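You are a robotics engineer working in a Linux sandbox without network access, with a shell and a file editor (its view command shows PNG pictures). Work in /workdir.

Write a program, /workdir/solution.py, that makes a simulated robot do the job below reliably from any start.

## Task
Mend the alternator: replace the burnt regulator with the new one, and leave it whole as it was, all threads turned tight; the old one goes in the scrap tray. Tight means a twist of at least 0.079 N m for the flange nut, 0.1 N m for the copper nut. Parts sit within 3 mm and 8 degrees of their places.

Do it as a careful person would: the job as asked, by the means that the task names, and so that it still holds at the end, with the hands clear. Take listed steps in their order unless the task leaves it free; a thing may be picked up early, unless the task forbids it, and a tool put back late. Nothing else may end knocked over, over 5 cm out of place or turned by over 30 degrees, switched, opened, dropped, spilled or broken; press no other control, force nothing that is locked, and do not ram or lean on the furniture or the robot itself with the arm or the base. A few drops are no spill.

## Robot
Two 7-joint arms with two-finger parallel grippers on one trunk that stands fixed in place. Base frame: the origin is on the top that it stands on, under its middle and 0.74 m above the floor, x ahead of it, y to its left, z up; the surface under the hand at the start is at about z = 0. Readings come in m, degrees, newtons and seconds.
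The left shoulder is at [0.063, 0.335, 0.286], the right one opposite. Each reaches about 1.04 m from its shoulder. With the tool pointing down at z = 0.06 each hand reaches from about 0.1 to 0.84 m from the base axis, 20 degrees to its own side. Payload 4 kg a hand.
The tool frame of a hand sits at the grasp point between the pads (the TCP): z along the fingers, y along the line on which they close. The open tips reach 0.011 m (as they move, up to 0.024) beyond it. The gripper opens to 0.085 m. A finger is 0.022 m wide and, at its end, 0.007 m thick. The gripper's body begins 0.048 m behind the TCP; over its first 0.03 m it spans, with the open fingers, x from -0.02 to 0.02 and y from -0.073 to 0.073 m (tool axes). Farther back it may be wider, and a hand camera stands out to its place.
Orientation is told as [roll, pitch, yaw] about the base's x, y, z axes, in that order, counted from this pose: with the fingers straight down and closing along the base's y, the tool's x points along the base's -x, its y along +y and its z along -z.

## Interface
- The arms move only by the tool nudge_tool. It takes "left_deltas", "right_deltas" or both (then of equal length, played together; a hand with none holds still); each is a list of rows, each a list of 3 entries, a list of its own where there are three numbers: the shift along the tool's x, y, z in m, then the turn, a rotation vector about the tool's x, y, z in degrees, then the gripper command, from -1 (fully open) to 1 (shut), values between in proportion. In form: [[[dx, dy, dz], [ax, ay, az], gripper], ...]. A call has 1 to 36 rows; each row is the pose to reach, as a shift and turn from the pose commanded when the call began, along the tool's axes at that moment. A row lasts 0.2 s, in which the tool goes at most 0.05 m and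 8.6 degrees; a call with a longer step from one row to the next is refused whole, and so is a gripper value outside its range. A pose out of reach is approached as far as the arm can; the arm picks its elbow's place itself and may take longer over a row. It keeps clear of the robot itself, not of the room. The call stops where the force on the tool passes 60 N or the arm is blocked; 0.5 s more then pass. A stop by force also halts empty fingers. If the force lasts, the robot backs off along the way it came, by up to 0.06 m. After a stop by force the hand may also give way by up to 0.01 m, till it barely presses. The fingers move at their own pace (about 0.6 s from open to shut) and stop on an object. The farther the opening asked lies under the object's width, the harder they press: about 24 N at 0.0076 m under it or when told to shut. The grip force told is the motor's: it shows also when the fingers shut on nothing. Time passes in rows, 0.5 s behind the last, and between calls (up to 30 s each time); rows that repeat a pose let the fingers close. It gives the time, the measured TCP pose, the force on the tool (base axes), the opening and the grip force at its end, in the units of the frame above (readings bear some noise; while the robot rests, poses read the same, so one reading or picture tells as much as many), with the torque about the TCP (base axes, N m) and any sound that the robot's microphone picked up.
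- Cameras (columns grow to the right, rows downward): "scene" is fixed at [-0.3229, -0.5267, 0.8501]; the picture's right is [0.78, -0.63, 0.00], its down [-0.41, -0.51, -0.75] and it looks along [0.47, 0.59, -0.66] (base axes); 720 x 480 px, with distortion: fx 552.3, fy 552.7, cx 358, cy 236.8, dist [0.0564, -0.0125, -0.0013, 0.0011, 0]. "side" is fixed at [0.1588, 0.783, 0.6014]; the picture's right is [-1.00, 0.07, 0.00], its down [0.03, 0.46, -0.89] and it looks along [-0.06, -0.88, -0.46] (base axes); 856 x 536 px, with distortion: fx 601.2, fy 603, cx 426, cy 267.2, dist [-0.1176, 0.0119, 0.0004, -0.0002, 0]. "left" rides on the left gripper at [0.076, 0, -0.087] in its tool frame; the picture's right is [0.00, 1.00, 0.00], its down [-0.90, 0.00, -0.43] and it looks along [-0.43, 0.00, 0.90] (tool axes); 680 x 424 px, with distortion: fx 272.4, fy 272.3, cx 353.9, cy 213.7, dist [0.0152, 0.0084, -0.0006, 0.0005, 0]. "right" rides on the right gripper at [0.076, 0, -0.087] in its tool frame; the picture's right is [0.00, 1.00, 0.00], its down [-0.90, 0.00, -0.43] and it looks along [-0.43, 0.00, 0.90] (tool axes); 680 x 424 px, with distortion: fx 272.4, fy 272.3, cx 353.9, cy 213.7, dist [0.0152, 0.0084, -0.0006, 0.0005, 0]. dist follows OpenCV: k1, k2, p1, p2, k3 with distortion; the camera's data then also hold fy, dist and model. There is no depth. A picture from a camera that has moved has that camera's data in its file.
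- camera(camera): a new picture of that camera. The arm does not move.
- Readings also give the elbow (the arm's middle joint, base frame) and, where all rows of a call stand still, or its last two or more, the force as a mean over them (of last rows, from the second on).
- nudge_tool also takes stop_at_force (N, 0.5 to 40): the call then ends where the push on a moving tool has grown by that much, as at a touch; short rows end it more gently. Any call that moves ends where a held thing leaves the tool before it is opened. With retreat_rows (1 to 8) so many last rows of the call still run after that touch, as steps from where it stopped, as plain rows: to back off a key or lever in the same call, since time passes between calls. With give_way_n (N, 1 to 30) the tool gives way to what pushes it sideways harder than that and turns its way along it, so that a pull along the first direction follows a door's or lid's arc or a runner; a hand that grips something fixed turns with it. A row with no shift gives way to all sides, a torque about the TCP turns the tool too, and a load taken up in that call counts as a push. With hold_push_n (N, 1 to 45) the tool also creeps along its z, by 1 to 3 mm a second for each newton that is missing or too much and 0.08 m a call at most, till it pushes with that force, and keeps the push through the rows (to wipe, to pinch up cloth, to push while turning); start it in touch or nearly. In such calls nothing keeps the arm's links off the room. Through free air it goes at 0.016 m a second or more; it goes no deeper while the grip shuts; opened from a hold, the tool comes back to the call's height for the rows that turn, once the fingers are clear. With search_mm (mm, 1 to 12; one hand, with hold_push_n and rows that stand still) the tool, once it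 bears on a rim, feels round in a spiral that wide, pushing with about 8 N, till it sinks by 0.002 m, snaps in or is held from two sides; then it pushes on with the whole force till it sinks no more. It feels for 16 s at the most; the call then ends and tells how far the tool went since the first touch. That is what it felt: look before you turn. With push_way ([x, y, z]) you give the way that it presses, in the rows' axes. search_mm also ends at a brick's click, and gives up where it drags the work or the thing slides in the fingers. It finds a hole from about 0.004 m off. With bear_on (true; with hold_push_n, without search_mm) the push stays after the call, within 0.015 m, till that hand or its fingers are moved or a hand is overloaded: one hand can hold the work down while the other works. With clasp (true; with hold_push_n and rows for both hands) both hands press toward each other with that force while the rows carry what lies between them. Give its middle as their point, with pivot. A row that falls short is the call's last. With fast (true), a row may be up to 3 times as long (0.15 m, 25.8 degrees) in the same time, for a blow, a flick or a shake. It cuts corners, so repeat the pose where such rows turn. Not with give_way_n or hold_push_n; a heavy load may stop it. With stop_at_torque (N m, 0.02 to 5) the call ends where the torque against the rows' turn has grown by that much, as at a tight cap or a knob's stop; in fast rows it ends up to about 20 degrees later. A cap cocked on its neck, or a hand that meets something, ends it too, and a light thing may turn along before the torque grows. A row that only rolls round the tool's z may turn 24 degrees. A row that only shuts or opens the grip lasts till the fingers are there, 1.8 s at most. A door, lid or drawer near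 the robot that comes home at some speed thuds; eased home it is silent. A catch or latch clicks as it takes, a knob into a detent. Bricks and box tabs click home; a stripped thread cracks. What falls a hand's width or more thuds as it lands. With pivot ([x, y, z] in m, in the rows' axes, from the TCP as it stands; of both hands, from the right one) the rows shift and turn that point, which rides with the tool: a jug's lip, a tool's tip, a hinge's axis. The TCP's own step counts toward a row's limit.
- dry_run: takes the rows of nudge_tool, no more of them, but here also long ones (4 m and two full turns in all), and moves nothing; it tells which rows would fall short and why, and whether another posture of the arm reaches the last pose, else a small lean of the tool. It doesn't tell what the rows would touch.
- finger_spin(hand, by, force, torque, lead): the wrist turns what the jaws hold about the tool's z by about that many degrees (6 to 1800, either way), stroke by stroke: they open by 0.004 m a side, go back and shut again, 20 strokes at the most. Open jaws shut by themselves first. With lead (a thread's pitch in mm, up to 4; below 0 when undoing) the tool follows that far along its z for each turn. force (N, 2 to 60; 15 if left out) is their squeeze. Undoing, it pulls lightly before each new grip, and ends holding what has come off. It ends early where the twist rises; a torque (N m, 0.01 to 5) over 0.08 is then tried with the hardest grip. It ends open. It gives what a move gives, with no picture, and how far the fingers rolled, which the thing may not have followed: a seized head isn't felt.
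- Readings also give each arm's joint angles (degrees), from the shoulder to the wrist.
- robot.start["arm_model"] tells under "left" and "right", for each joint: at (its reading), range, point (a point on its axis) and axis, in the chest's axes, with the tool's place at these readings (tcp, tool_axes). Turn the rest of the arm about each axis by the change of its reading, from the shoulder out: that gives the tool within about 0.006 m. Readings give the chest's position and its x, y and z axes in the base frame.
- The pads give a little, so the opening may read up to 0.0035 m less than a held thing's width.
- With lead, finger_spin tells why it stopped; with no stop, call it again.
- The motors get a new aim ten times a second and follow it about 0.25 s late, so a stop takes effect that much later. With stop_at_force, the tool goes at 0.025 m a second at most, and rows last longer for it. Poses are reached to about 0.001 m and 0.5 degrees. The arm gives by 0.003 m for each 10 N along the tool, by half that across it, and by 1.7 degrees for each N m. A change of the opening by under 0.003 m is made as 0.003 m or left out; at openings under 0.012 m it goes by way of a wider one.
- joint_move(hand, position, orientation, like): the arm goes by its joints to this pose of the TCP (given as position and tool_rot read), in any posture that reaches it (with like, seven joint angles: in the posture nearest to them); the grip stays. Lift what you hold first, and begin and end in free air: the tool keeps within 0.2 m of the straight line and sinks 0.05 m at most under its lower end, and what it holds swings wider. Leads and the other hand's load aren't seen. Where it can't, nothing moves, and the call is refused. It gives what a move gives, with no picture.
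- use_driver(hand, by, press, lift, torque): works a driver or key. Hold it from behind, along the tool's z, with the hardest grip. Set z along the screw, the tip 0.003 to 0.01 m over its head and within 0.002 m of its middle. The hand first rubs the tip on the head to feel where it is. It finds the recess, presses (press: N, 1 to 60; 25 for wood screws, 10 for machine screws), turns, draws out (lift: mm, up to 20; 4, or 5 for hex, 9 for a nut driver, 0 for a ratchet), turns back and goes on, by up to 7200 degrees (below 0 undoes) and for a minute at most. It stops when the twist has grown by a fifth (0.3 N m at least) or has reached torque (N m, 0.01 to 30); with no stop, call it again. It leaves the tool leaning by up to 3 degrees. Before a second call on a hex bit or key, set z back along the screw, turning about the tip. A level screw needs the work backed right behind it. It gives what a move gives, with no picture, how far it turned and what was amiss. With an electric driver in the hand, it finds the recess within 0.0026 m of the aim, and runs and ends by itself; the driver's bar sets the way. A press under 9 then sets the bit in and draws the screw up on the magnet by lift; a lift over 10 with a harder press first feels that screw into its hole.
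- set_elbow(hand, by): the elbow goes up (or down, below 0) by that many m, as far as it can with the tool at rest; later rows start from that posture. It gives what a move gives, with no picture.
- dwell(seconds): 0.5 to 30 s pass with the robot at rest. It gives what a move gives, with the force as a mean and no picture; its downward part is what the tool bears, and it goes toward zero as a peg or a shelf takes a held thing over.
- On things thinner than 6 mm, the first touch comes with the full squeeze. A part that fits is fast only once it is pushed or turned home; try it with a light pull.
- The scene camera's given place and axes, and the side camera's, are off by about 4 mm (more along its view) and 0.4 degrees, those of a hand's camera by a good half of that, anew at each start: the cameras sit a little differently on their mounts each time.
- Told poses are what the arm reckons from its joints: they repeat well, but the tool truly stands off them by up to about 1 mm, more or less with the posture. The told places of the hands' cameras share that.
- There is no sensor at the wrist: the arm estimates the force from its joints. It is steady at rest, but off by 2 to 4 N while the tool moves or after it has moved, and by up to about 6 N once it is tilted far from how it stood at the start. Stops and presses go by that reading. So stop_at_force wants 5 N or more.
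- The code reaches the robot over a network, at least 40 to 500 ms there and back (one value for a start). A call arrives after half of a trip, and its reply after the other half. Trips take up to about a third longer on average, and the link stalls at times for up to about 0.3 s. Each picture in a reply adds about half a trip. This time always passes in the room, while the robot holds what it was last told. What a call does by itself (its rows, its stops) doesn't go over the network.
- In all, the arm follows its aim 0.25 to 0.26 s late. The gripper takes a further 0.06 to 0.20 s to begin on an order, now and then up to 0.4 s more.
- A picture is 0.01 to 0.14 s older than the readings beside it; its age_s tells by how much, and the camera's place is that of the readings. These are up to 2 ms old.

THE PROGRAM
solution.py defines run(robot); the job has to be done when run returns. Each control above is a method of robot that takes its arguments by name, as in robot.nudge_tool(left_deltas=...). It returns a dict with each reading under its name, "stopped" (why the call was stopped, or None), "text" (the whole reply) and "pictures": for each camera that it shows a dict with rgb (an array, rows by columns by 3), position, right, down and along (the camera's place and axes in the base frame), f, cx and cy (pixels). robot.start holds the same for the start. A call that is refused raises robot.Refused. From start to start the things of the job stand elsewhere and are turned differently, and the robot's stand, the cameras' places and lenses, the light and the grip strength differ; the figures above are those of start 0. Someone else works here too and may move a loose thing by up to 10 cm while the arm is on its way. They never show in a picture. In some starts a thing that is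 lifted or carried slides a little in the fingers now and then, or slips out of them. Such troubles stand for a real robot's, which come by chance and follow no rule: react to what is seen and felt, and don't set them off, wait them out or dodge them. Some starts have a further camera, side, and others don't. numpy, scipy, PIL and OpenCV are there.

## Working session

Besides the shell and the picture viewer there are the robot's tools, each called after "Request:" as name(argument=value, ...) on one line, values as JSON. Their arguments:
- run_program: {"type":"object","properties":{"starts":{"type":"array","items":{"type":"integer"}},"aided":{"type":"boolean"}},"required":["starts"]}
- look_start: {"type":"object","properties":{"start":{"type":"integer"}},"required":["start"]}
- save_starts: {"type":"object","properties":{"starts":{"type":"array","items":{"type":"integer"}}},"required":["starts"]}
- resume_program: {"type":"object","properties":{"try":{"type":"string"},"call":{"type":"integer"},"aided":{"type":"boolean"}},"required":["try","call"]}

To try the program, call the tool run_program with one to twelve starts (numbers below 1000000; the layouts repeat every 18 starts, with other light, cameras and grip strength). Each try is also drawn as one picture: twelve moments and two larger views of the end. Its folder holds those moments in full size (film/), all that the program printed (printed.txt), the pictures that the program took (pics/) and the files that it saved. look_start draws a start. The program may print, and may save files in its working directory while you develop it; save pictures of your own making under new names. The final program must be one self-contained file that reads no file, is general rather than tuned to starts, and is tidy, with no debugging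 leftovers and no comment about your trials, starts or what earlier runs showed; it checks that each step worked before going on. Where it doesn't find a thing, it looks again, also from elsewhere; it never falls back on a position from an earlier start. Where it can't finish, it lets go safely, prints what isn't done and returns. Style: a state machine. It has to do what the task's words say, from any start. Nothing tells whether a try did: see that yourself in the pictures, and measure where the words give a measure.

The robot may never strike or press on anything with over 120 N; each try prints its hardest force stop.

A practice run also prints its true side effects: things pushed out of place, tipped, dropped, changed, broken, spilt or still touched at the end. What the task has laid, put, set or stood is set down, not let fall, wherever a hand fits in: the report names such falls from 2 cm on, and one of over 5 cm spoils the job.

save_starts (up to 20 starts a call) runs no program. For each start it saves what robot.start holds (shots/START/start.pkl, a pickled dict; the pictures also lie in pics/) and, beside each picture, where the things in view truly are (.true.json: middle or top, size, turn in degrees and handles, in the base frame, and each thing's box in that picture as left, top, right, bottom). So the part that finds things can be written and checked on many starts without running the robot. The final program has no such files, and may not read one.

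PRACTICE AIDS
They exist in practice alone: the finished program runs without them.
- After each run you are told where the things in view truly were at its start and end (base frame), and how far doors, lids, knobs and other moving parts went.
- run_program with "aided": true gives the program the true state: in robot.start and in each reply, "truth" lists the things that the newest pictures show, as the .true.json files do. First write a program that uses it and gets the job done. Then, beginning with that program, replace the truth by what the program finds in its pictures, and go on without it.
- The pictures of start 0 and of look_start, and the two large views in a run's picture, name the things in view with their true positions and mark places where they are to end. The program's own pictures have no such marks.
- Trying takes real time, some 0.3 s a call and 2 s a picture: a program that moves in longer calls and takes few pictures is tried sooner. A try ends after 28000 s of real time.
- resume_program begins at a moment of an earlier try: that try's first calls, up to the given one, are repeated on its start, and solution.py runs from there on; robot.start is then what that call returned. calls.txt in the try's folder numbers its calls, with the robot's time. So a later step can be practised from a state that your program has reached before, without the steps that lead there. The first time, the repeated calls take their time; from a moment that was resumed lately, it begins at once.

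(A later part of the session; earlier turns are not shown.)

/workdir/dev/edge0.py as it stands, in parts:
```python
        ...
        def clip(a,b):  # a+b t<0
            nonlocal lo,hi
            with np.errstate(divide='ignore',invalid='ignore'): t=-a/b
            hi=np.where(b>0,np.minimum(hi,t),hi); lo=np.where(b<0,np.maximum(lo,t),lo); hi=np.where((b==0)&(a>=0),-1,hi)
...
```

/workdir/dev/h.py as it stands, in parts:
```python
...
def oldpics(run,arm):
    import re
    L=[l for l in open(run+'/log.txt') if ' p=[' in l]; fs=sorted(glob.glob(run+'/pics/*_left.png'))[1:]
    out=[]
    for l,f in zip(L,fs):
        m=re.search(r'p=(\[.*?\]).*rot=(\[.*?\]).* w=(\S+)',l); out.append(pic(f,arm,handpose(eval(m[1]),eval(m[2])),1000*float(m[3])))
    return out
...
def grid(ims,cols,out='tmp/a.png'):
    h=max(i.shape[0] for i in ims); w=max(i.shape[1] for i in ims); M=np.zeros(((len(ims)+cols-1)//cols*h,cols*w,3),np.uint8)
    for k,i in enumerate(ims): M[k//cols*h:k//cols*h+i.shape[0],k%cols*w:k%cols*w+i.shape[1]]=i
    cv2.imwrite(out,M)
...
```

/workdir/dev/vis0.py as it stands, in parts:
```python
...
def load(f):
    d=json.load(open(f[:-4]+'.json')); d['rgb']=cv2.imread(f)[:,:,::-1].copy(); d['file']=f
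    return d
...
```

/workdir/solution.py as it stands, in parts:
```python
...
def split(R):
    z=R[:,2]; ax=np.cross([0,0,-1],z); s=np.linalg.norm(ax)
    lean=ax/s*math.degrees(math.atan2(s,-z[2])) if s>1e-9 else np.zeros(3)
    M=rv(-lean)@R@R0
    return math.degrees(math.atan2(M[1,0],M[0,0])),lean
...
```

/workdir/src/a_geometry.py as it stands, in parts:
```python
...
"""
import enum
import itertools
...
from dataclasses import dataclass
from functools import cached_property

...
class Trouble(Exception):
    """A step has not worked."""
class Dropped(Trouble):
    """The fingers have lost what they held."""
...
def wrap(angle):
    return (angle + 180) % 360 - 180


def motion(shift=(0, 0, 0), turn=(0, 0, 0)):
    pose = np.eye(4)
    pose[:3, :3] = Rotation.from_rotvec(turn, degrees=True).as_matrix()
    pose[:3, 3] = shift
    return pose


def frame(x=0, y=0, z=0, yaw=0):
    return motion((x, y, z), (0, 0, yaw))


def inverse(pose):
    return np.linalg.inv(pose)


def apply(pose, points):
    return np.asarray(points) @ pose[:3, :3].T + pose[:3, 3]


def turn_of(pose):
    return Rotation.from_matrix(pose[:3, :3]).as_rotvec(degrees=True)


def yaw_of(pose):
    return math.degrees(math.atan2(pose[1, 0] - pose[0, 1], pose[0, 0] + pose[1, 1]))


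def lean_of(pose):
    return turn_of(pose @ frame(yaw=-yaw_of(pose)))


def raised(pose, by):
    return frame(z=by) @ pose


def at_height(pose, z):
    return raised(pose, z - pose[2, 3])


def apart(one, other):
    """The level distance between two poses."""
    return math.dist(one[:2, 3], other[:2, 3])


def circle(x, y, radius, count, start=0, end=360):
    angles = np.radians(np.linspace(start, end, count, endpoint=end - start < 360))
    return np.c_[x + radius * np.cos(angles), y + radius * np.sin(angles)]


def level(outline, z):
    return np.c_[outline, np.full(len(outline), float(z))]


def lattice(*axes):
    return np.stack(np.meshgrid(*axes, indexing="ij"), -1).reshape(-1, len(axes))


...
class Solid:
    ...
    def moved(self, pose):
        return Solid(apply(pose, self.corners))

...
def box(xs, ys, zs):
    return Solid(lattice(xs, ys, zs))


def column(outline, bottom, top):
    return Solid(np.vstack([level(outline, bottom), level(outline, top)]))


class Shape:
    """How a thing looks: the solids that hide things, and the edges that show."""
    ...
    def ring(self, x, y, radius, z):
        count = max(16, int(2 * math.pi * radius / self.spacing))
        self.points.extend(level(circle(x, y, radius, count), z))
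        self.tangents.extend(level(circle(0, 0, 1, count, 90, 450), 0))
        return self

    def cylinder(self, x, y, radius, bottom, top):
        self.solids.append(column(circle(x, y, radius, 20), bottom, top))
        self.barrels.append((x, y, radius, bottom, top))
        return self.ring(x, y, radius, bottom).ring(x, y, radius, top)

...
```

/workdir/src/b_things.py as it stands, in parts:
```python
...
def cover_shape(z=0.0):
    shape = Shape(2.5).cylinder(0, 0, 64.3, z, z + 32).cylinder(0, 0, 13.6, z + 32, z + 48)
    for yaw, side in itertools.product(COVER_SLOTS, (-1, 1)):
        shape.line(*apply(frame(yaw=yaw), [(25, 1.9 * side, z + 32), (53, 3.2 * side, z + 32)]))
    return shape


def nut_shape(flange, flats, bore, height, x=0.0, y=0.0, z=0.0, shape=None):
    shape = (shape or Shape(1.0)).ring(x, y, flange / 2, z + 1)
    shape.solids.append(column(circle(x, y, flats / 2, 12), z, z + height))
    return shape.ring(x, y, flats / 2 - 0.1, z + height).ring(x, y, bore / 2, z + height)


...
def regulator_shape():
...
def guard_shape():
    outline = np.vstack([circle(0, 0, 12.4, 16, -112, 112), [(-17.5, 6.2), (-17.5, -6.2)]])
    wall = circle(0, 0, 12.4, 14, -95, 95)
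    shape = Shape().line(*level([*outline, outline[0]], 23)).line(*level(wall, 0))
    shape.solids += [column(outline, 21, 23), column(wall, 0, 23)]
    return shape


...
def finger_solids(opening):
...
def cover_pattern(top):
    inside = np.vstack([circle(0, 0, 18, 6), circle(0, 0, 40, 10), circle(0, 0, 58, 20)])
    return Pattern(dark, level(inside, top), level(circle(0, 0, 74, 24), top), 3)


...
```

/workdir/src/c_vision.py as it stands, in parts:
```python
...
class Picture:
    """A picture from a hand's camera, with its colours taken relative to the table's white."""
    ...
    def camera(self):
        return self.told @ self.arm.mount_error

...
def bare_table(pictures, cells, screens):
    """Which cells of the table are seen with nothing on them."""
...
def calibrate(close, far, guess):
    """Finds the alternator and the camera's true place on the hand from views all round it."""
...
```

View /workdir/tmp/a.png

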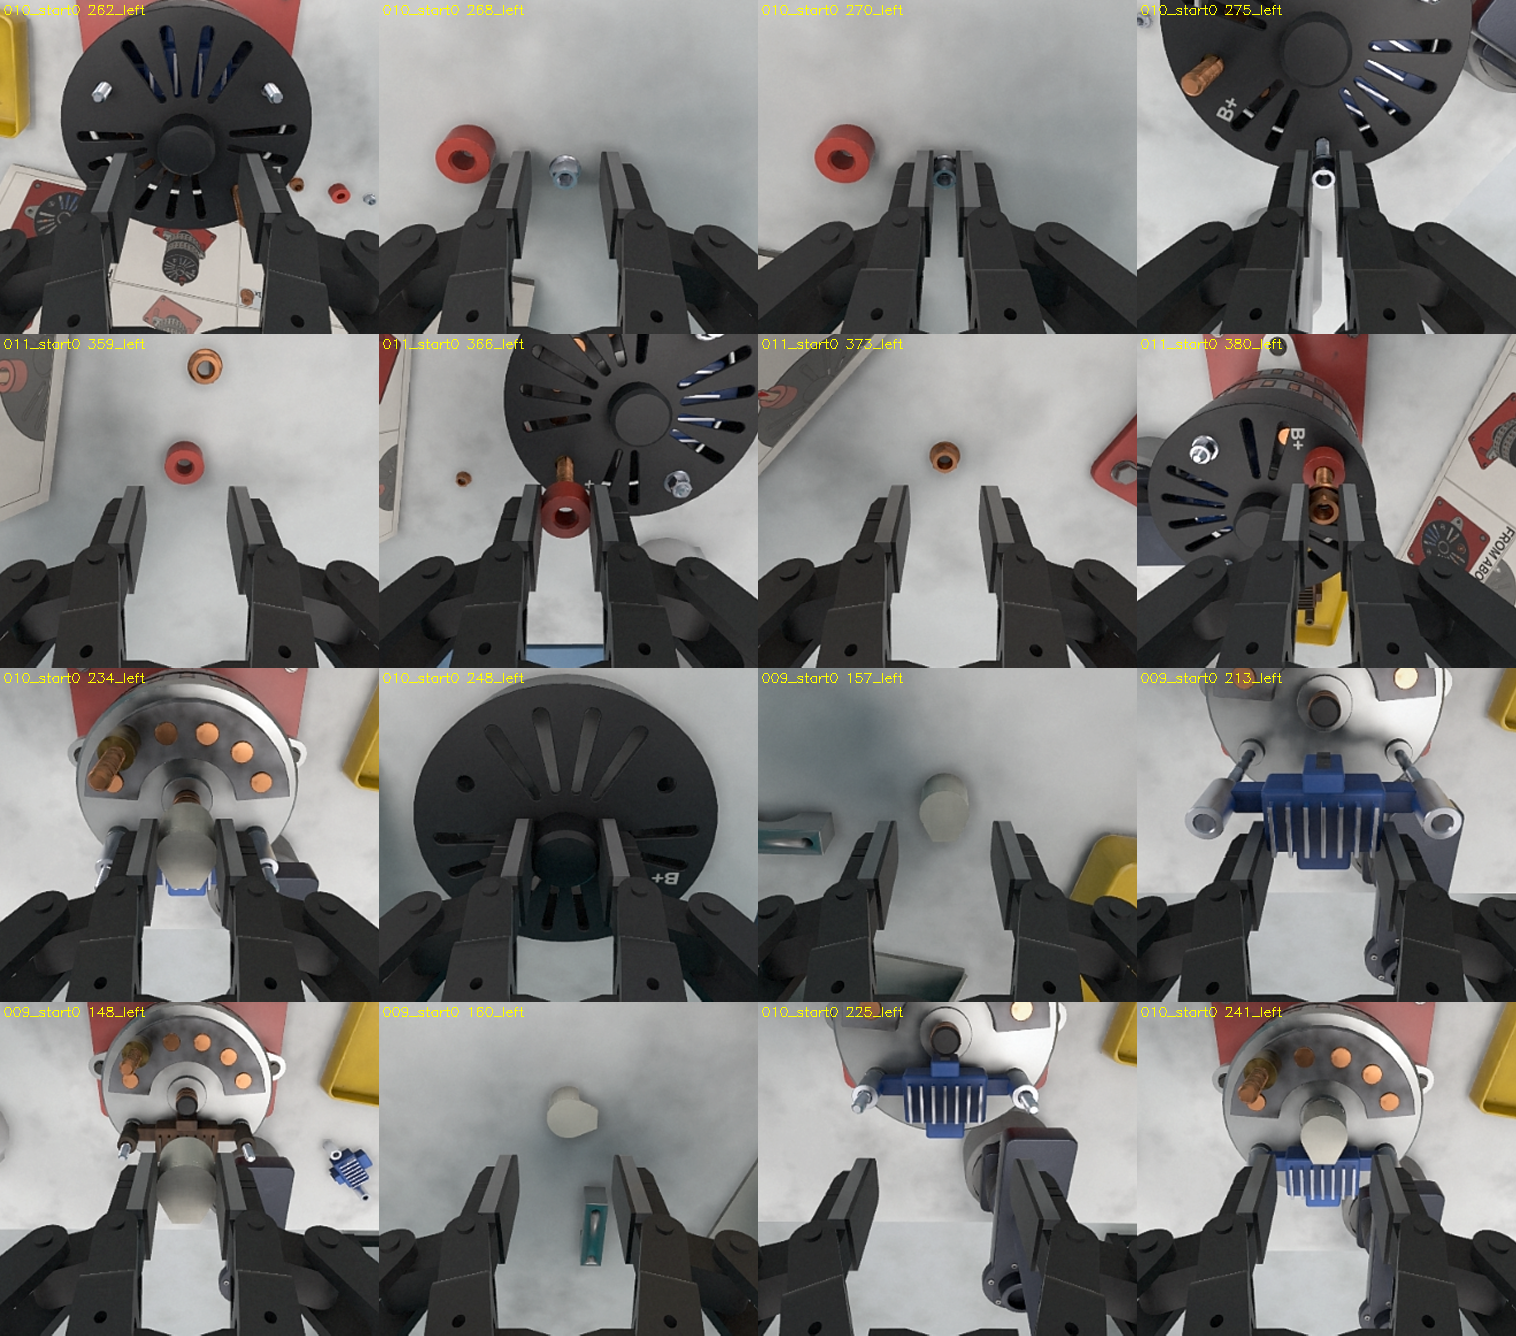

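```bash
cd /workdir; cat > src/d_arm.py <<'E'


# ---------------------------------------------------------------------------- the arms

SHUT, WIDE = 0.0, 85.0
TOOL_AXES = np.array([1, -1, -1])
WRIST_HEIGHT, WRIST_LIMIT, NEAREST, FARTHEST = 310, 150, 250, 715


class Arm:
    """One arm: its readings and its moves."""

    def __init__(self, robot, side):
        self.robot, self.side = robot, side
        self.sign = 1 if side == "left" else -1
        self.shoulder = np.array([60.0, 330.0 * self.sign, 286.0])
        self.mount_error = np.eye(4)
        self.read(robot.start)
        self.aim, self.jaws = self.pose, WIDE

    def read(self, reply):
        turn = Rotation.from_euler("xyz", reply[f"{self.side}_tool_rot"], degrees=True)
        self.pose = motion(1000 * np.array(reply[f"{self.side}_position"], float),
                           turn.as_rotvec(degrees=True)) @ frame(yaw=180)
        self.opening = 1000 * reply[f"{self.side}_width"]
        self.stopped = reply.get("stopped")

    def look(self):
        return Picture(self.robot.camera(camera=self.side)["pictures"][self.side], self)

    def bearing(self, pose):
        x, y = pose[:2, 3] - self.shoulder[:2]
        return math.degrees(math.atan2(y, x))

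    def wrist_at(self, pose):
        return wrap(yaw_of(pose) - self.bearing(pose))

    def with_wrist(self, pose, wrist):
        return frame(*pose[:3, 3], self.bearing(pose) + wrist)

    def reaches(self, pose):
        span = math.dist(apply(pose, (0, 0, WRIST_HEIGHT)), self.shoulder)
        return NEAREST <= span <= FARTHEST + 1 and abs(self.wrist_at(pose)) <= WRIST_LIMIT + 1

    def under_ceiling(self, pose):
        """The pose, lowered as far as the arm's length asks."""
        rest = math.sqrt(max(0.0, FARTHEST ** 2 - math.dist(pose[:2, 3], self.shoulder[:2]) ** 2))
        return at_height(pose, min(pose[2, 3], self.shoulder[2] - WRIST_HEIGHT + rest))

    def line(self, start, end, step=45.0, turn_step=8.0):
        """Poses on a straight line, turning the way that the wrist allows."""
        turn = self.wrist_at(end) - self.wrist_at(start) + self.bearing(end) - self.bearing(start)
        shift, lean = end[:3, 3] - start[:3, 3], lean_of(end) - lean_of(start)
        count = math.ceil(max(0.1, np.linalg.norm(shift) / step, math.hypot(turn, *lean) / turn_step))
        return [motion(start[:3, 3] + share * shift, lean_of(start) + share * lean)
                @ frame(yaw=yaw_of(start) + share * turn) for share in np.arange(1, count + 1) / count]

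    def lines(self, corners, step=45.0, turn_step=8.0):
        return [pose for start, end in zip(corners, corners[1:])
                for pose in self.line(start, end, step, turn_step)]

    def rows(self, poses, jaws):
        steps = [inverse(self.aim) @ pose for pose in poses]
        return {f"{self.side}_deltas": [
            [(step[:3, 3] * TOOL_AXES / 1000).tolist(), (turn_of(step) * TOOL_AXES).tolist(),
             float(np.clip(1 - 2 * width / WIDE, -1, 1))] for step, width in zip(steps, jaws)]}

    def can_follow(self, poses):
        some = poses[::-1][::math.ceil(len(poses) / 30)][::-1]
        return "every row is in reach" in self.robot.dry_run(**self.rows(some, [self.jaws] * len(some)))

    def play(self, poses, jaws=None, touching=False, **options):
        """Runs through the poses with the jaws so wide at each; tells whether the last was reached."""
        jaws = jaws or [self.jaws] * len(poses)
        for first in range(0, len(poses), 36):
            some, widths = poses[first:first + 36], jaws[first:first + 36]
            self.read(self.robot.nudge_tool(**self.rows(some, widths), **options))
            self.jaws, miss = widths[-1], inverse(some[-1]) @ self.pose
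            if self.stopped or np.linalg.norm(miss[:3, 3]) > 8:
                self.aim = self.pose
                return False
            self.aim = some[-1] if touching else some[-1] @ motion(0.4 * miss[:3, 3], 0.4 * turn_of(miss))
        return True

    def go(self, pose, step=45.0, **options):
        return self.play(self.line(self.aim, pose, step) + [pose], **options)

    def feel(self, pose, step=3.0, force=8.0):
        """Goes slowly to a pose, or to the first touch on the way."""
        return self.go(pose, step, touching=True, stop_at_force=force)

    def set_jaws(self, width):
        self.play([self.aim], [width], touching=True)

    def rolled(self, turn, rise=0.0):
        count = math.ceil(abs(turn) / 23.5)
        return [self.aim @ frame(z=rise * share, yaw=turn * share)
                for share in np.arange(1, count + 1) / count]

    def roll(self, turn, rise=0.0):
        return self.play(self.rolled(turn, rise), touching=True)

    def regrip(self, turn, opening):
        """Opens, rolls and shuts again."""
        poses = [self.aim, *self.rolled(turn)]
        return self.play(poses + poses[-1:], [opening] * len(poses) + [SHUT], touching=True)

    def spin(self, turn, lead, torque):
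        """Lets the wrist turn a nut; tells whether the twist has stopped it."""
        self.read(self.robot.finger_spin(hand=self.side, by=turn, lead=lead, torque=torque))
        self.aim, self.jaws = self.pose, self.opening
        return bool(self.stopped)
E
cat > src/e_bench.py <<'E'


# ---------------------------------------------------------------------------- the bench

@dataclass(eq=False)
class Grasp:
    """Where the hand takes a part, in the part's frame."""
    pose: np.ndarray
    width: float
    opening: float
    fits: bool = True


@dataclass(eq=False)
class Kind:
    """What parts of one kind share. travel is the way from clear of the studs to the seat."""
    shape: Shape
    bodies: tuple
    grasps: list
    travel: float
    symmetry: int = 360
    pitch: float = 0.0
    thread: float = 0.0

    @cached_property
    def skin(self):
        return np.vstack([body.skin(8) for body in self.bodies])

    @cached_property
    def radius(self):
        return np.linalg.norm(self.skin[:, :2], axis=1).max()


def round_kind(shape, radius, height, width, grip_height, travel, **more):
    symmetry = more.get("symmetry", 360)
    yaws = range(30, 390, 60 if symmetry == 60 else 15)
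    return Kind(shape, (column(circle(0, 0, radius, 12), 0, height),),
                [Grasp(frame(z=grip_height, yaw=yaw), width, width + 14) for yaw in yaws], travel, **more)


FLANGE_NUT = round_kind(nut_shape(14, 10, 6, 8.5), 7, 8.5, 10.1, 26, 18, symmetry=60, pitch=1.0, thread=6.3)
COPPER_NUT = round_kind(nut_shape(17, 13, 8, 9), 8.5, 9, 12.9, 26, 20, symmetry=60, pitch=1.25, thread=7.5)
BUSH = round_kind(Shape(1.0).cylinder(0, 0, 10.5, 0, 12).ring(0, 0, 4.5, 12), 10.5, 12, 20.9, 26, 32,
                  symmetry=15)
COVER = round_kind(cover_shape(), 66, 48, 27.1, 57, 64)
GUARD = Kind(guard_shape(), (box((-17.5, 12.5), (-12.5, 12.5), (0, 23)),),
             [Grasp(frame(2, 0, 35, yaw), 24.7, 40) for yaw in (0, 180)], 27)
REGULATOR = Kind(
    regulator_shape(), (box((-29.4, 16.5), (-21.6, 21.6), (0, 22)), box((-6.4, 6.4), (-46.4, 46.4), (0, 24))),
    [Grasp(frame(-20, 0, 25, yaw), 43.9, 57) for yaw in (0, 180)]
    + [Grasp(frame(-6.4, 0, 25, yaw), 46, 60, fits=False) for yaw in (90, 270)]
    + [Grasp(frame(-4.4, y, 25, yaw), 26.4, 40, fits=False) for y in (-24, 24) for yaw in (90, 270)], 45)


class Place(enum.Enum):
    SEAT, HAND, TABLE, TRAY, UNKNOWN = range(5)


@dataclass(eq=False)
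class Part:
    name: str
    kind: Kind
    seat: np.ndarray
    place: Place = Place.SEAT
    pose: np.ndarray = None
    loose: bool = False


@cache
def hand_skin(opening):
    return np.vstack([solid.skin(8) for solid in (*finger_solids(opening), *WRIST_SOLIDS)])


def gap(poses, points, obstacles):
    """The least distance from the obstacles that the points keep at all these poses."""
    points = np.vstack([apply(pose, points) for pose in poses]).astype(np.float32)
    low, high = points.min(0) - 30, points.max(0) + 30
    return min([solid.gap(points).min() for solid in obstacles
                if (solid.corners.max(0) > low).all() and (solid.corners.min(0) < high).all()] + [30])


class Bench:
    """What is known of the table and of what stands on it."""
    CELL = 4
    XS, YS = np.arange(-40, 541, CELL), np.arange(-364, 365, CELL)
    CELLS = level(lattice(XS, YS), 0)

    def __init__(self, parts):
        self.parts = parts
        self.alternator = self.leaflet = self.tray = self.bare = None
        self.kept_free = []

    def landmarks(self, alternator=True):
        """The big things, as far as they have been found."""
        solids = [*POST_SOLIDS, *(column(circle(60, y, 58, 12), 0, 340) for y in (-330, 330))]
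        if alternator and self.alternator is not None:
            solids += [solid.moved(self.alternator) for solid in ALTERNATOR_SOLIDS]
        if self.leaflet is not None:
            solids.append(LEAFLET_SOLID.moved(self.leaflet))
        if self.tray is not None:
            solids += [wall.moved(self.tray) for wall in TRAY_WALLS]
        return solids

    def lying(self, but=None):
        return [body.moved(part.pose) for part in self.parts for body in part.kind.bodies
                if part.place in (Place.TABLE, Place.TRAY) and part is not but]

    def obstacles(self, but=None, alternator=True):
        return self.landmarks(alternator) + self.lying(but)

    def room(self, arm, pose, opening, obstacles):
        """How clear the hand stays when it comes straight down to this pose."""
        if not (arm.reaches(pose) and arm.reaches(raised(pose, 60))):
            return -1
        return gap([raised(pose, by) for by in (0, 25, 60)], hand_skin(round(opening)), obstacles)

    def spots(self, arm, part, near):
        """Bare places that are big enough for a part, the handiest first."""
        free = self.bare.copy()
        for solid in self.obstacles(but=part) + self.kept_free + [TRAY_SOLID.moved(self.tray)]:
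            free &= solid.gap(raised_points(self.CELLS, 4)) > 0
        free = np.pad(free.reshape(len(self.XS), -1), 1).astype(np.uint8)
        spare = self.CELL * cv2.distanceTransform(free, cv2.DIST_L2, 5)[1:-1, 1:-1].ravel() - part.kind.radius
        span = np.linalg.norm(self.CELLS[:, :2] - arm.shoulder[:2], axis=1)
        cost = np.linalg.norm(self.CELLS[:, :2] - near[:2, 3], axis=1) - 12 * np.minimum(spare, 38)
        usable = (spare > 6) & (span > NEAREST + 10) & (span < FARTHEST - 30) & (self.CELLS[:, 0] > 20)
        while usable.any():
            spot = self.CELLS[np.where(usable, cost, np.inf).argmin()]
            usable &= np.linalg.norm(self.CELLS - spot, axis=1) > 15
            yield spot

    def way(self, arm, goal, load=()):
        """A clear way up, across and down to the goal, as low as can be."""
        start, obstacles = arm.aim, self.obstacles()
        points = np.vstack([hand_skin(round(max(arm.opening, arm.jaws))), *load])
        lowest = max(start[2, 3], goal[2, 3])
        heights = np.arange(lowest, max(lowest, 400) + 1, 15)
        middle = frame(*(start[:3, 3] + goal[:3, 3]) / 2)
        for margin, ahead, z in itertools.product((10, 3), (None, 50, 110), heights):
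            hubs = [] if ahead is None else [
                arm.with_wrist(frame(x=ahead) @ middle, arm.wrist_at(end)) for end in (start, goal)]
            corners = [at_height(corner, z) for corner in (start, *hubs, goal)]
            across = [arm.under_ceiling(pose) for pose in corners[:1] + arm.lines(corners, 22, 16)]
            if all(map(arm.reaches, across[1:])) and gap(across, points, obstacles) >= margin:
                across = [arm.under_ceiling(pose) for pose in corners[:1] + arm.lines(corners, 35, 7.5)]
                poses = arm.lines([start, *across, goal])
                if arm.can_follow(poses):
                    return poses + [goal]
        raise Trouble("there is no clear way for the arm")
E
python3 - <<'E'
s=open('/workdir/src/e_bench.py').read()
s=s.replace("solid.gap(raised_points(self.CELLS, 4)) > 0","solid.gap(self.CELLS + (0, 0, 4)) > 0")
open('/workdir/src/e_bench.py','w').write(s)
s=open('/workdir/src/a_geometry.py').read()
s=s.replace("from functools import cached_property","from functools import cache, cached_property")
open('/workdir/src/a_geometry.py','w').write(s)
E
sed -n 1,12p runs/013_start18/calls.txt; tail -n 25 runs/013_start18/printed.txt | cut -c1-400; grep -n -i "reach\|short" runs/012_start0/log.txt | head -5 | cut -c1-500
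```

```text
1 7.9 s nudge_tool
2 10.5 s nudge_tool
3 13.7 s nudge_tool
4 13.9 s camera
5 17.2 s nudge_tool
6 17.5 s camera
7 20.3 s nudge_tool
8 20.6 s camera
9 22.8 s nudge_tool
10 23.1 s camera
11 24.8 s nudge_tool
12 25.1 s camera
9:-0.12 90 every row is in reach ['stopped', 'every row is in reach', 'truth', 'pictures']
10:-0.12 180 every row is in reach ['stopped', 'every row is in reach', 'truth', 'pictures']
11:-0.12 270 every row is in reach ['stopped', 'every row is in reach', 'truth', 'pictures']
12:-0.1 90 every row is in reach ['stopped', 'every row is in reach', 'truth', 'pictures']
13:-0.1 180 left hand would fall short: row 5 (row 5: the arm would meet the robot's body; short by 0.034 m and 0.0 degrees; no clear posture reaches the last pose from here) ['stopped', 'left hand would fall short', 'truth', 'pictures']
```

```bash
cd /workdir; cat > src/f_job.py <<'E'


# ---------------------------------------------------------------------------- the job

OUT_OF_THE_WAY = frame(300, -520, 420, 180)
SURVEY_VIEWS = [frame(x, y, 380, -90) for x, y in ((330, 170), (350, -120), (130, -130), (170, 100))]
WORK_AREA = (-50, 520, -380, 380)
STROKE, HOVER = 240, 45
FEELERS = ((0, 0), (1.3, 0), (-1.3, 0), (0, 1.3), (0, -1.3), (2.6, 0), (-2.6, 0))
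MOST_TROUBLES = 8


class State(enum.Enum):
    SURVEY, NEXT, TAKE_OFF, PICK_UP, PUT_ASIDE, SCRAP, FIT, TIGHTEN, SEARCH, BACK_OFF, INSPECT, DONE = range(12)


class Job:
    """The state machine. Each state is a method that does one step and names the next state."""

    def __init__(self, robot):
        self.arm, self.other = Arm(robot, "left"), Arm(robot, "right")
        self.layers = [
            Part("copper nut", COPPER_NUT, frame(*TERMINAL, COVER_TOP + 12)),
            Part("insulating bush", BUSH, frame(*TERMINAL, COVER_TOP)),
            *(Part("flange nut", FLANGE_NUT, frame(*stud, COVER_TOP)) for stud in STUDS),
            Part("alternator cover", COVER, frame(z=COVER_SEAT)),
            Part("slip ring guard", GUARD, frame(z=HUB_TOP))]
        self.burnt = Part("burnt regulator", REGULATOR, frame(STUDS[0][0], 0, HUB_TOP))
        self.new = Part("new regulator", REGULATOR, self.burnt.seat, Place.UNKNOWN)
        self.bench = Bench([*self.layers, self.burnt, self.new])
        self.part = self.grasp = self.grip = None

    def run(self):
        state, troubles = State.SURVEY, collections.Counter()
        while state is not State.DONE:
            try:
                state = self.step(state)
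            except (Trouble, self.arm.robot.Refused) as trouble:
                print(f"{self.part.name if self.part else 'survey'}: {trouble}")
                troubles[self.part] += 1
                if troubles[self.part] > MOST_TROUBLES:
                    return self.give_up()
                state = State.BACK_OFF
        print("The alternator is mended.")

    def step(self, state):
        return getattr(self, state.name.lower())()

    # ------------------------------------------------------------------------ states

    def survey(self):
        arm, bench = self.arm, self.bench
        self.other.go(OUT_OF_THE_WAY)
        views = [self.view(pose) for pose in SURVEY_VIEWS]
        guess, score = search(views, cover_pattern(COVER_TOP), (50, 500, -350, 350), 8, POST_SOLIDS)
        if score < 0.4:
            raise Trouble("the alternator is not to be seen")
        close = [self.view(arm.with_wrist(at_height(guess, z), wrist) @ frame(x=-15))
                 for z, wrist in ((270, 0), (220, -120), (220, 0), (220, 120))]
        pose, share = calibrate(close, views[::3], guess)
        if share < 0.6:
            raise Trouble("the alternator is not seen well")
        bench.alternator = pose
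        bench.leaflet, _ = search(views, LEAFLET_PATTERN, (250, 600, -350, 400), 10, bench.landmarks())
        bench.tray, _ = search(views, TRAY_PATTERN, WORK_AREA, 10, bench.landmarks())
        self.new.pose, _ = search(views, REGULATOR_PATTERN, WORK_AREA, 6, bench.landmarks())
        self.new.place = Place.TABLE
        bench.bare = bare_table(views, bench.CELLS, bench.landmarks())
        cover = self.layers[4]
        bench.kept_free = [COVER.bodies[0].moved(self.parking(cover, COVER.grasps[0]))]
        return State.NEXT

    def next(self):
        if self.new.place is not Place.SEAT:
            for self.part in (*self.layers, self.burnt):
                if self.part.place is Place.SEAT:
                    return State.TAKE_OFF
            if self.burnt.place is not Place.TRAY:
                return State.PICK_UP
        for self.part in (self.new, *reversed(self.layers)):
            if self.part.place is not Place.SEAT:
                return State.PICK_UP
            if self.part.rise is not None:
                return State.TIGHTEN
        return State.INSPECT

    def take_off(self):
        part = self.part
        if part.kind.pitch:
            self.unscrew()
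        else:
            self.grasp = self.best_grasp(part, self.seat(part), seated=True)
            self.take(self.seat(part))
        part.place = Place.HAND
        if not self.arm.feel(at_height(self.arm.aim, self.clear_height()), step=5, force=15):
            self.check_hold()
            raise Trouble("it does not come off")
        self.check_hold()
        self.check_grip()
        return State.SCRAP if part is self.burnt else State.PUT_ASIDE

    def pick_up(self):
        part = self.part
        self.locate(part)
        self.take(part.pose)
        part.place = Place.HAND
        self.arm.go(raised(self.arm.aim, 20), step=10)
        self.check_hold()
        self.check_grip()
        if not self.grasp.fits:
            return State.PUT_ASIDE
        return State.SCRAP if part is self.burnt else State.FIT

    def put_aside(self):
        if self.part.kind is COVER:
            self.bench.kept_free = []
        self.set_down(self.parking(self.part, self.grasp), Place.TABLE)
        return State.NEXT

    def scrap(self):
        arm, bench = self.arm, self.bench
        middle = raised(bench.tray, TRAY_FLOOR)
        poses = [middle @ frame(yaw=yaw) @ frame(x=6) for yaw in range(0, 360, 15)]
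        obstacles = bench.obstacles()
        self.set_down(max(poses, key=lambda pose: self.merit(pose, self.grasp, obstacles)), Place.TRAY)
        return State.NEXT

    def fit(self):
        arm, part, kind = self.arm, self.part, self.part.kind
        seat = self.seat(part)
        if kind.symmetry < 360:
            seat = arm.with_wrist(seat, STROKE / 2 if kind.pitch else 0) @ frame(yaw=-yaw_of(self.grip))
        self.carry(raised(seat @ self.grip, kind.travel))
        self.check_grip()
        for feeler in FEELERS:
            goal = raised(seat, kind.thread) @ self.grip @ frame(*feeler)
            arm.go(at_height(goal, self.clear_height()), step=10)
            arm.go(at_height(goal, self.clear_height()))
            arm.feel(raised(goal, -1))
            self.check_hold()
            if arm.pose[2, 3] < goal[2, 3] + 2:
                break
            arm.go(at_height(arm.aim, self.clear_height()), step=5)
        else:
            raise Trouble("it does not go on")
        part.place = Place.SEAT
        if kind.pitch:
            part.rise = kind.thread
            return State.TIGHTEN
        self.let_go()
        self.confirm(part)
        return State.NEXT

    def tighten(self):
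        arm, part, kind = self.arm, self.part, self.part.kind
        if arm.jaws != SHUT:
            self.take_nut(STROKE / 2)
        while part.rise > 1.3 * kind.pitch:
            self.stroke(-STROKE)
            arm.regrip(STROKE if part.rise > 1.3 * kind.pitch else STROKE / 2, self.grasp.opening)
        for _ in range(5):
            if arm.spin(360, kind.pitch, 0.12):
                break
        part.rise = 0.0
        arm.go(self.on_nut(yaw_of(arm.pose)), touching=True)
        arm.set_jaws(SHUT)
        self.find_flats()
        flats = arm.opening
        for _ in range(24):
            arm.roll(-5)
            if arm.opening > flats + 0.6:
                break
        else:
            raise Trouble("it does not get tight")
        part.rise = None
        self.let_go()
        self.confirm(part)
        return State.NEXT

    def back_off(self):
        part = self.part
        if part is not None and part.place is Place.HAND:
            if self.holds():
                return State.PUT_ASIDE
            part.place = Place.UNKNOWN
        if part is None:
            return State.SURVEY
        self.let_go()
        return State.SEARCH if part.place is Place.UNKNOWN else State.NEXT

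    def inspect(self):
        self.view(self.arm.with_wrist(at_height(self.bench.alternator, 230), 0) @ frame(x=-15))
        self.arm.go(raised(self.arm.aim, 120))
        return State.DONE

    def give_up(self):
        print("Not done")

    # ------------------------------------------------------------------------ handling

    def seat(self, part):
        return self.bench.alternator @ part.seat

    def clear_height(self):
        """The hand's height at which what it holds is clear of the studs."""
        return (self.seat(self.part) @ self.grip)[2, 3] + self.part.kind.travel

    def view(self, pose):
        self.travel(pose, self.arm.jaws)
        return self.arm.look()

    def travel(self, goal, jaws, load=()):
        self.arm.jaws = jaws
        if not self.arm.play(self.bench.way(self.arm, goal, load)):
            raise Trouble(f"the arm has not got there ({self.arm.stopped})")

    def carry(self, goal):
        self.travel(goal, SHUT, [apply(inverse(self.grip), self.part.kind.skin)])
        self.check_hold()

    def holds(self):
        return self.arm.jaws == SHUT and self.arm.opening > self.grasp.width - 3

    def check_hold(self):
        if not self.holds():
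            raise Dropped("it has slipped out of the fingers")

    def merit(self, pose, grasp, obstacles):
        """How good it is to hold a part so at this pose; below zero it cannot be done."""
        hand = pose @ grasp.pose
        room = self.bench.room(self.arm, hand, grasp.opening, obstacles)
        return -1 if room < 1.5 else 4 + min(room, 12) - abs(self.arm.wrist_at(hand)) / 50

    def best_grasp(self, part, pose, seated=False):
        obstacles = self.bench.obstacles(but=part, alternator=not seated)
        at_seat = self.bench.landmarks(alternator=False)

        def worth(grasp):
            here = self.merit(pose, grasp, obstacles)
            there = 0 if part.kind.symmetry < 360 else self.merit(self.seat(part), grasp, at_seat)
            return here if here < 0 or not grasp.fits else 20 + here + 2 * there if there >= 0 else -1

        grasp = max(part.kind.grasps, key=worth)
        return grasp if worth(grasp) >= 0 else None

    def parking(self, part, grasp):
        """A pose on the table at which the part can be set down and taken up again."""
        obstacles = self.bench.obstacles(but=part)
        near = part.pose if part is self.new else self.seat(part)
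        for least, spot in itertools.product((12, 6), self.bench.spots(self.arm, part, near)):
            poses = [frame(*spot, yaw) for yaw in range(0, 360, 30)]
            merits = [min(self.merit(pose, one, obstacles) for one in (grasp, part.kind.grasps[0])[:2 - grasp.fits])
                      for pose in poses]
            if max(merits) >= least:
                return poses[np.argmax(merits)]
        raise Trouble("there is no room for it on the table")

    def take(self, pose):
        """Comes down on the part at this pose and shuts the fingers on it."""
        arm, grasp = self.arm, self.grasp
        hand = pose @ grasp.pose
        self.travel(raised(hand, 30), grasp.opening)
        if not arm.feel(hand, step=5):
            raise Trouble("the fingers have met something")
        arm.set_jaws(SHUT)
        if self.part.kind.pitch:
            self.find_flats()
        if abs(arm.opening - grasp.width) > 2:
            raise Trouble("the fingers have not taken it")
        self.grip = grasp.pose

    def set_down(self, pose, place):
        arm, part = self.arm, self.part
        hand = pose @ self.grip
        self.carry(raised(hand, 15))
        arm.feel(raised(hand, -0.7), force=6)
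        self.check_hold()
        part.pose, part.place = at_height(arm.pose @ inverse(self.grip), pose[2, 3]), place
        self.let_go()
        self.confirm(part)

    def let_go(self):
        self.arm.set_jaws(self.grasp.opening if self.grasp else WIDE)
        self.arm.go(self.arm.under_ceiling(raised(self.arm.aim, HOVER)), step=15)

    # ------------------------------------------------------------------------ nuts

    def on_nut(self, heading):
        """The hand's pose on the nut as it stands on its stud."""
        return frame(*raised(self.seat(self.part) @ self.grasp.pose, self.part.rise or 0)[:3, 3], heading)

    def take_nut(self, wrist):
        nut = raised(self.seat(self.part), self.part.rise or 0)
        self.grasp = min(self.part.kind.grasps,
                         key=lambda grasp: abs(self.arm.wrist_at(nut @ grasp.pose) - wrist))
        self.take(nut)

    def find_flats(self):
        """Regrips until the jaws lie on two flats."""
        arm, grasp = self.arm, self.grasp
        turn = math.copysign(17, -arm.wrist_at(arm.aim))
        for _ in range(5):
            if arm.opening < grasp.width + 0.55:
                return
            if arm.opening > 1.16 * grasp.width + 0.6:
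                arm.set_jaws(grasp.opening)
                arm.go(raised(arm.aim, 1.5), touching=True)
                arm.set_jaws(SHUT)
            else:
                arm.regrip(turn, grasp.opening)
        raise Trouble("the jaws do not find its flats")

    def stroke(self, turn):
        part = self.part
        rise = min((part.rise or 0) + part.kind.pitch * turn / 360, part.kind.thread + 0.7)
        if not self.arm.roll(turn, rise - (part.rise or 0)):
            raise Trouble(f"the turn has been stopped ({self.arm.stopped})")
        part.rise = rise

    def comes_free(self):
        """Tries with a light pull whether the nut is off its thread."""
        arm, before = self.arm, self.arm.aim
        height = arm.pose[2, 3]
        arm.go(raised(before, 3), touching=True)
        if arm.pose[2, 3] > height + 1.6:
            return True
        arm.go(before, touching=True)
        return False

    def unscrew(self):
        arm, part = self.arm, self.part
        self.take_nut(-STROKE / 2)
        for _ in range(16):
            self.stroke(STROKE)
            if part.rise > part.kind.thread - 1.2 * part.kind.pitch and self.comes_free():
                return
            arm.regrip(-STROKE, self.grasp.opening)
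        raise Trouble("it does not come off its thread")


def run(robot):
    Job(robot).run()
E
sed -i 's/^import enum/import collections\nimport enum/' src/a_geometry.py
sed -i 's/    loose: bool = False/    rise: float = None/; s/10.1, 26, 18/10.1, 26.5, 18/; s/12.9, 26, 20/12.9, 26.5, 20/' src/e_bench.py
cat > dev/log.py <<'E'


# dev logging
import json as _json, pickle as _pickle, time as _time, traceback as _tb
_LOG=open('log.txt','w'); _PICS=[]; _J=[None]
np.set_printoptions(precision=1,suppress=True,linewidth=200)
def log(*a): _print(*a,file=_LOG,flush=True)
_print=print
def print(*a): log('PRINT',*a)
def P4(p): return np.r_[p[:3,3],yaw_of(p)]
def tpose(t):
    c=1000*np.array(t.get('centre',t.get('top'))); dx={'new regulator':6.4,'burnt regulator':6.4,'slip ring guard':2.5}.get(t['name'],0)
    return frame(c[0],c[1],1000*t.get('foot_top_z',[c[2]/1000])[0],t['yaw']+90)@frame(dx)
def truth_of(r,name,near):
    ts=[t for t in (r.get('truth') or []) if t['name']==name]
    return min(ts,key=lambda t:np.linalg.norm(1000*np.array(t['centre'])-near[:3,3])) if ts else None
class Spy:
    def __init__(s,robot): s.r=robot; s.start=robot.start; s.Refused=robot.Refused; s.last=robot.start; s.n=0; s.clock=0
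    def __getattr__(s,name):
        def call(**kw):
            r=getattr(s.r,name)(**kw); s.n+=1; j=_J[0]; s.clock=r.get('clock',s.clock)
            if name!='dry_run': s.last=r
            if name in('nudge_tool','finger_spin'):
                h='right' if 'right_deltas' in kw or kw.get('hand')=='right' else 'left'
                pose=motion(1000*np.array(r[h+'_position']),Rotation.from_euler('xyz',r[h+'_tool_rot'],degrees=True).as_rotvec(degrees=True))@frame(yaw=180)
                t=j.part and truth_of(r,j.part.name,pose); x=''
                if t: x='T %s tilt %s'%(P4(inverse(pose)@tpose(t)) if apart(pose,tpose(t))<40 else 'abs %s'%P4(tpose(t)),t['tilt'])
                extra=[l for l in r['text'].split('\n') if any(w in l for w in('sound','heard','rolled','thud','crack','click','short'))]
                log(f"  {s.n} [{r['clock']:.0f}] {h[0]} {len(kw.get(h+'_deltas',[]))} {P4(pose)} w={1000*r[h+'_width']:.1f} gf={r[h+'_grasp_force']} F={r[h+'_contact_force']} q7={r[h+'_joint angles'][6]:.0f} {x} {r['stopped'] or ''} {extra or ''}")
            elif name=='dry_run' and 'every row is in reach' not in r: log('  dry',r['text'][:200])
            return r
        return call
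_look=Arm.look
def look(self):
    p=_look(self); j=_J[0]; p.n=self.robot.n
    _PICS.append(dict(n=p.n,side=self.side,hand=p.hand,opening=p.opening,error=self.mount_error,part=j.part and j.part.name,place=j.part and j.part.place.name,state=j.state,
                      grip=j.grip,pose=j.part and j.part.pose,seat=j.part and j.part.seat,alt=j.bench.alternator,leaflet=j.bench.leaflet,tray=j.bench.tray,truth=self.robot.last.get('truth')))
    _pickle.dump(_PICS,open('pics.pkl','wb')); log('  %d pic'%p.n); return p
Arm.look=look
_step=Job.step
def step(self,state):
    self.state=state.name
    if state is not State.NEXT: log('STATE',state.name,self.part and self.part.name,'call',self.arm.robot.n,'t',round(self.arm.robot.clock),'cpu',round(_time.process_time()))
    s=_step(self,state)
    if state is State.SURVEY: log('SURVEY',P4(self.bench.alternator),P4(self.bench.leaflet),P4(self.bench.tray),self.new.pose is not None and P4(self.new.pose),self.arm.mount_error[:3,3])
    return s
Job.step=step
def run(robot):
    j=_J[0]=DevJob(Spy(robot))
    try: j.run()
    except Exception: log(_tb.format_exc()); _print('CRASH',_tb.format_exc()[-300:])
    log('END t',j.arm.robot.clock); _print('end',j.state,j.part and j.part.name,round(j.arm.robot.clock))
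DevJob=Job
E
cat > dev/aid.py <<'E'

class DevJob(Job):
    def truth(s,part,near):
        s.arm.look(); t=truth_of(s.arm.robot.last,part.name,near)
        if t: log('    truth',part.name,P4(tpose(t)),t['tilt'],t['foot_top_z'],'exp',P4(near))
        return t
    def check_grip(s): s.truth(s.part,s.arm.pose@inverse(s.grip))
    def confirm(s,part): s.truth(part,s.seat(part) if part.place is Place.SEAT else part.pose)
    def locate(s,part):
        for _ in range(4):
            s.grasp=s.best_grasp(part,part.pose)
            if s.grasp is None: raise Trouble('cannot reach it')
            s.travel(raised(part.pose@s.grasp.pose,HOVER),s.grasp.opening)
            t=s.truth(part,part.pose)
            if not t: part.place=Place.UNKNOWN; raise Trouble('not there')
            p=tpose(t); d=apart(p,part.pose)
            if d>2.5 or part is s.new: part.pose=p
            if d>8: log('MOVED',part.name,d)
            else: return
    def search(s):
        part=s.part; near=s.arm.pose.copy(); ts=[]
        for pose in [s.arm.under_ceiling(at_height(s.arm.aim,280))]+SURVEY_VIEWS:
            s.travel(pose,WIDE); s.arm.look()
            ts+=[t for t in s.arm.robot.last['truth'] if t['name']==part.name and not any(o is not part and o.name==part.name and o.place in(Place.SEAT,Place.TABLE) and apart(tpose(t),s.seat(o) if o.place is Place.SEAT else o.pose)<4 for o in s.bench.parts)]
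        log('SEARCH',ts[-1:] )
        if not ts: raise SystemError('lost')
        t=ts[-1]; part.pose=tpose(t)
        if apart(part.pose,s.seat(part))<4 and t['tilt']<8: part.place=Place.SEAT; part.rise=part.kind.thread if part.kind.pitch else None; return State.NEXT
        s.travel(raised(s.arm.with_wrist(part.pose,0),max(80,240-part.pose[2,3]) if part.pose[2,3]>50 else 90)@frame(-30),WIDE); s.arm.look()
        if t['tilt']>8: raise SystemError('tilted')
        part.place=Place.TABLE; return State.NEXT
E
cat > dev/b.sh <<'E'
#!/bin/bash
# build: b.sh [tails...]
cd /workdir; cat src/[a-z]_*.py "$@" > solution.py; python3 -c "import ast;ast.parse(open('solution.py').read())"
E
chmod +x dev/b.sh; dev/b.sh dev/log.py dev/aid.py
cat > dev/t3.py <<'E'
# planner check on all layouts with truth-free survey pictures
exec(open('/workdir/dev/h.py').read())
class R:
    start={s+k:v for s,y in(('left',.14),('right',-.15)) for k,v in(('_tool_rot',[0,0,0]),('_position',[.35,y,.45]),('_width',.085))}
    def dry_run(s,**k): return {'every row is in reach':1}
ims=[]
for run in sorted(glob.glob('runs/013_*')):
    j=Job(R()); arm=j.arm; b=j.bench; P=oldpics(run,arm); S=P[:4]; t0=time.time()
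    alt,q=search(S,cover_pattern(161),(50,500,-350,350),8,POST_SOLIDS)
    b.alternator,q=calibrate(P[4:],[P[0],P[3]],alt)
    T=json.load(open(run+'/truth.json'))
    b.leaflet=tpose(T['alternator leaflet']); b.tray=at_height(tpose(T['scrap']),0); j.new.pose=tpose(T['new regulator']); j.new.place=Place.TABLE
    b.bare=bare_table(S,b.CELLS,b.landmarks()); t0=time.time()
    b.kept_free=[COVER.bodies[0].moved(j.parking(j.layers[4],COVER.grasps[0]))]
    im=cv2.resize(np.dstack([b.bare.reshape(len(b.XS),-1)[::-1,::-1]*200]*3).astype(np.uint8),None,fx=2,fy=2,interpolation=0); o=[]
    px=lambda p:(int((364-p[1,3])/2),int((540-p[0,3])/2))
    for part in j.layers:
        if part.kind is COVER: b.kept_free=[]
        g=j.best_grasp(part,j.seat(part),True); part.pose=j.parking(part,g); 
        arm.aim=raised(j.seat(part)@g.pose,part.kind.travel); arm.jaws=0; arm.opening=g.width
        w=b.way(arm,raised(part.pose@g.pose,15),[apply(inverse(g.pose),part.kind.skin)]); o.append((len(w),round(max(p[2,3] for p in w))))
        part.place=Place.TABLE; cv2.circle(im,px(part.pose),int(part.kind.radius/2),(0,0,255),-1); cv2.line(im,px(part.pose),px(part.pose@g.pose@frame(60)),(0,255,0))
    g=j.best_grasp(j.new,j.new.pose); 
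    if g:
        cv2.line(im,px(j.new.pose@g.pose),px(j.new.pose@g.pose@frame(100)),(255,0,0) if g.fits else (255,0,255),2)
        if not g.fits: p=j.parking(j.new,g); cv2.circle(im,px(p),23,(255,0,255))
    print(run[-2:],o,g and (g.fits,yaw_of(g.pose),g.width),round(time.time()-t0,1)); ims.append(im)
grid(ims,4)
E
python3 dev/t3.py
```

```text
Traceback (most recent call last):
  File "/workdir/dev/t3.py", line 14, in <module>
    b.kept_free=[COVER.bodies[0].moved(j.parking(j.layers[4],COVER.grasps[0]))]
                                       ~~~~~~~~~^^^^^^^^^^^^^^^^^^^^^^^^^^^^^
  File "/workdir/src/f_job.py", line 256, in parking
    raise Trouble("there is no room for it on the table")
Trouble: there is no room for it on the table
```

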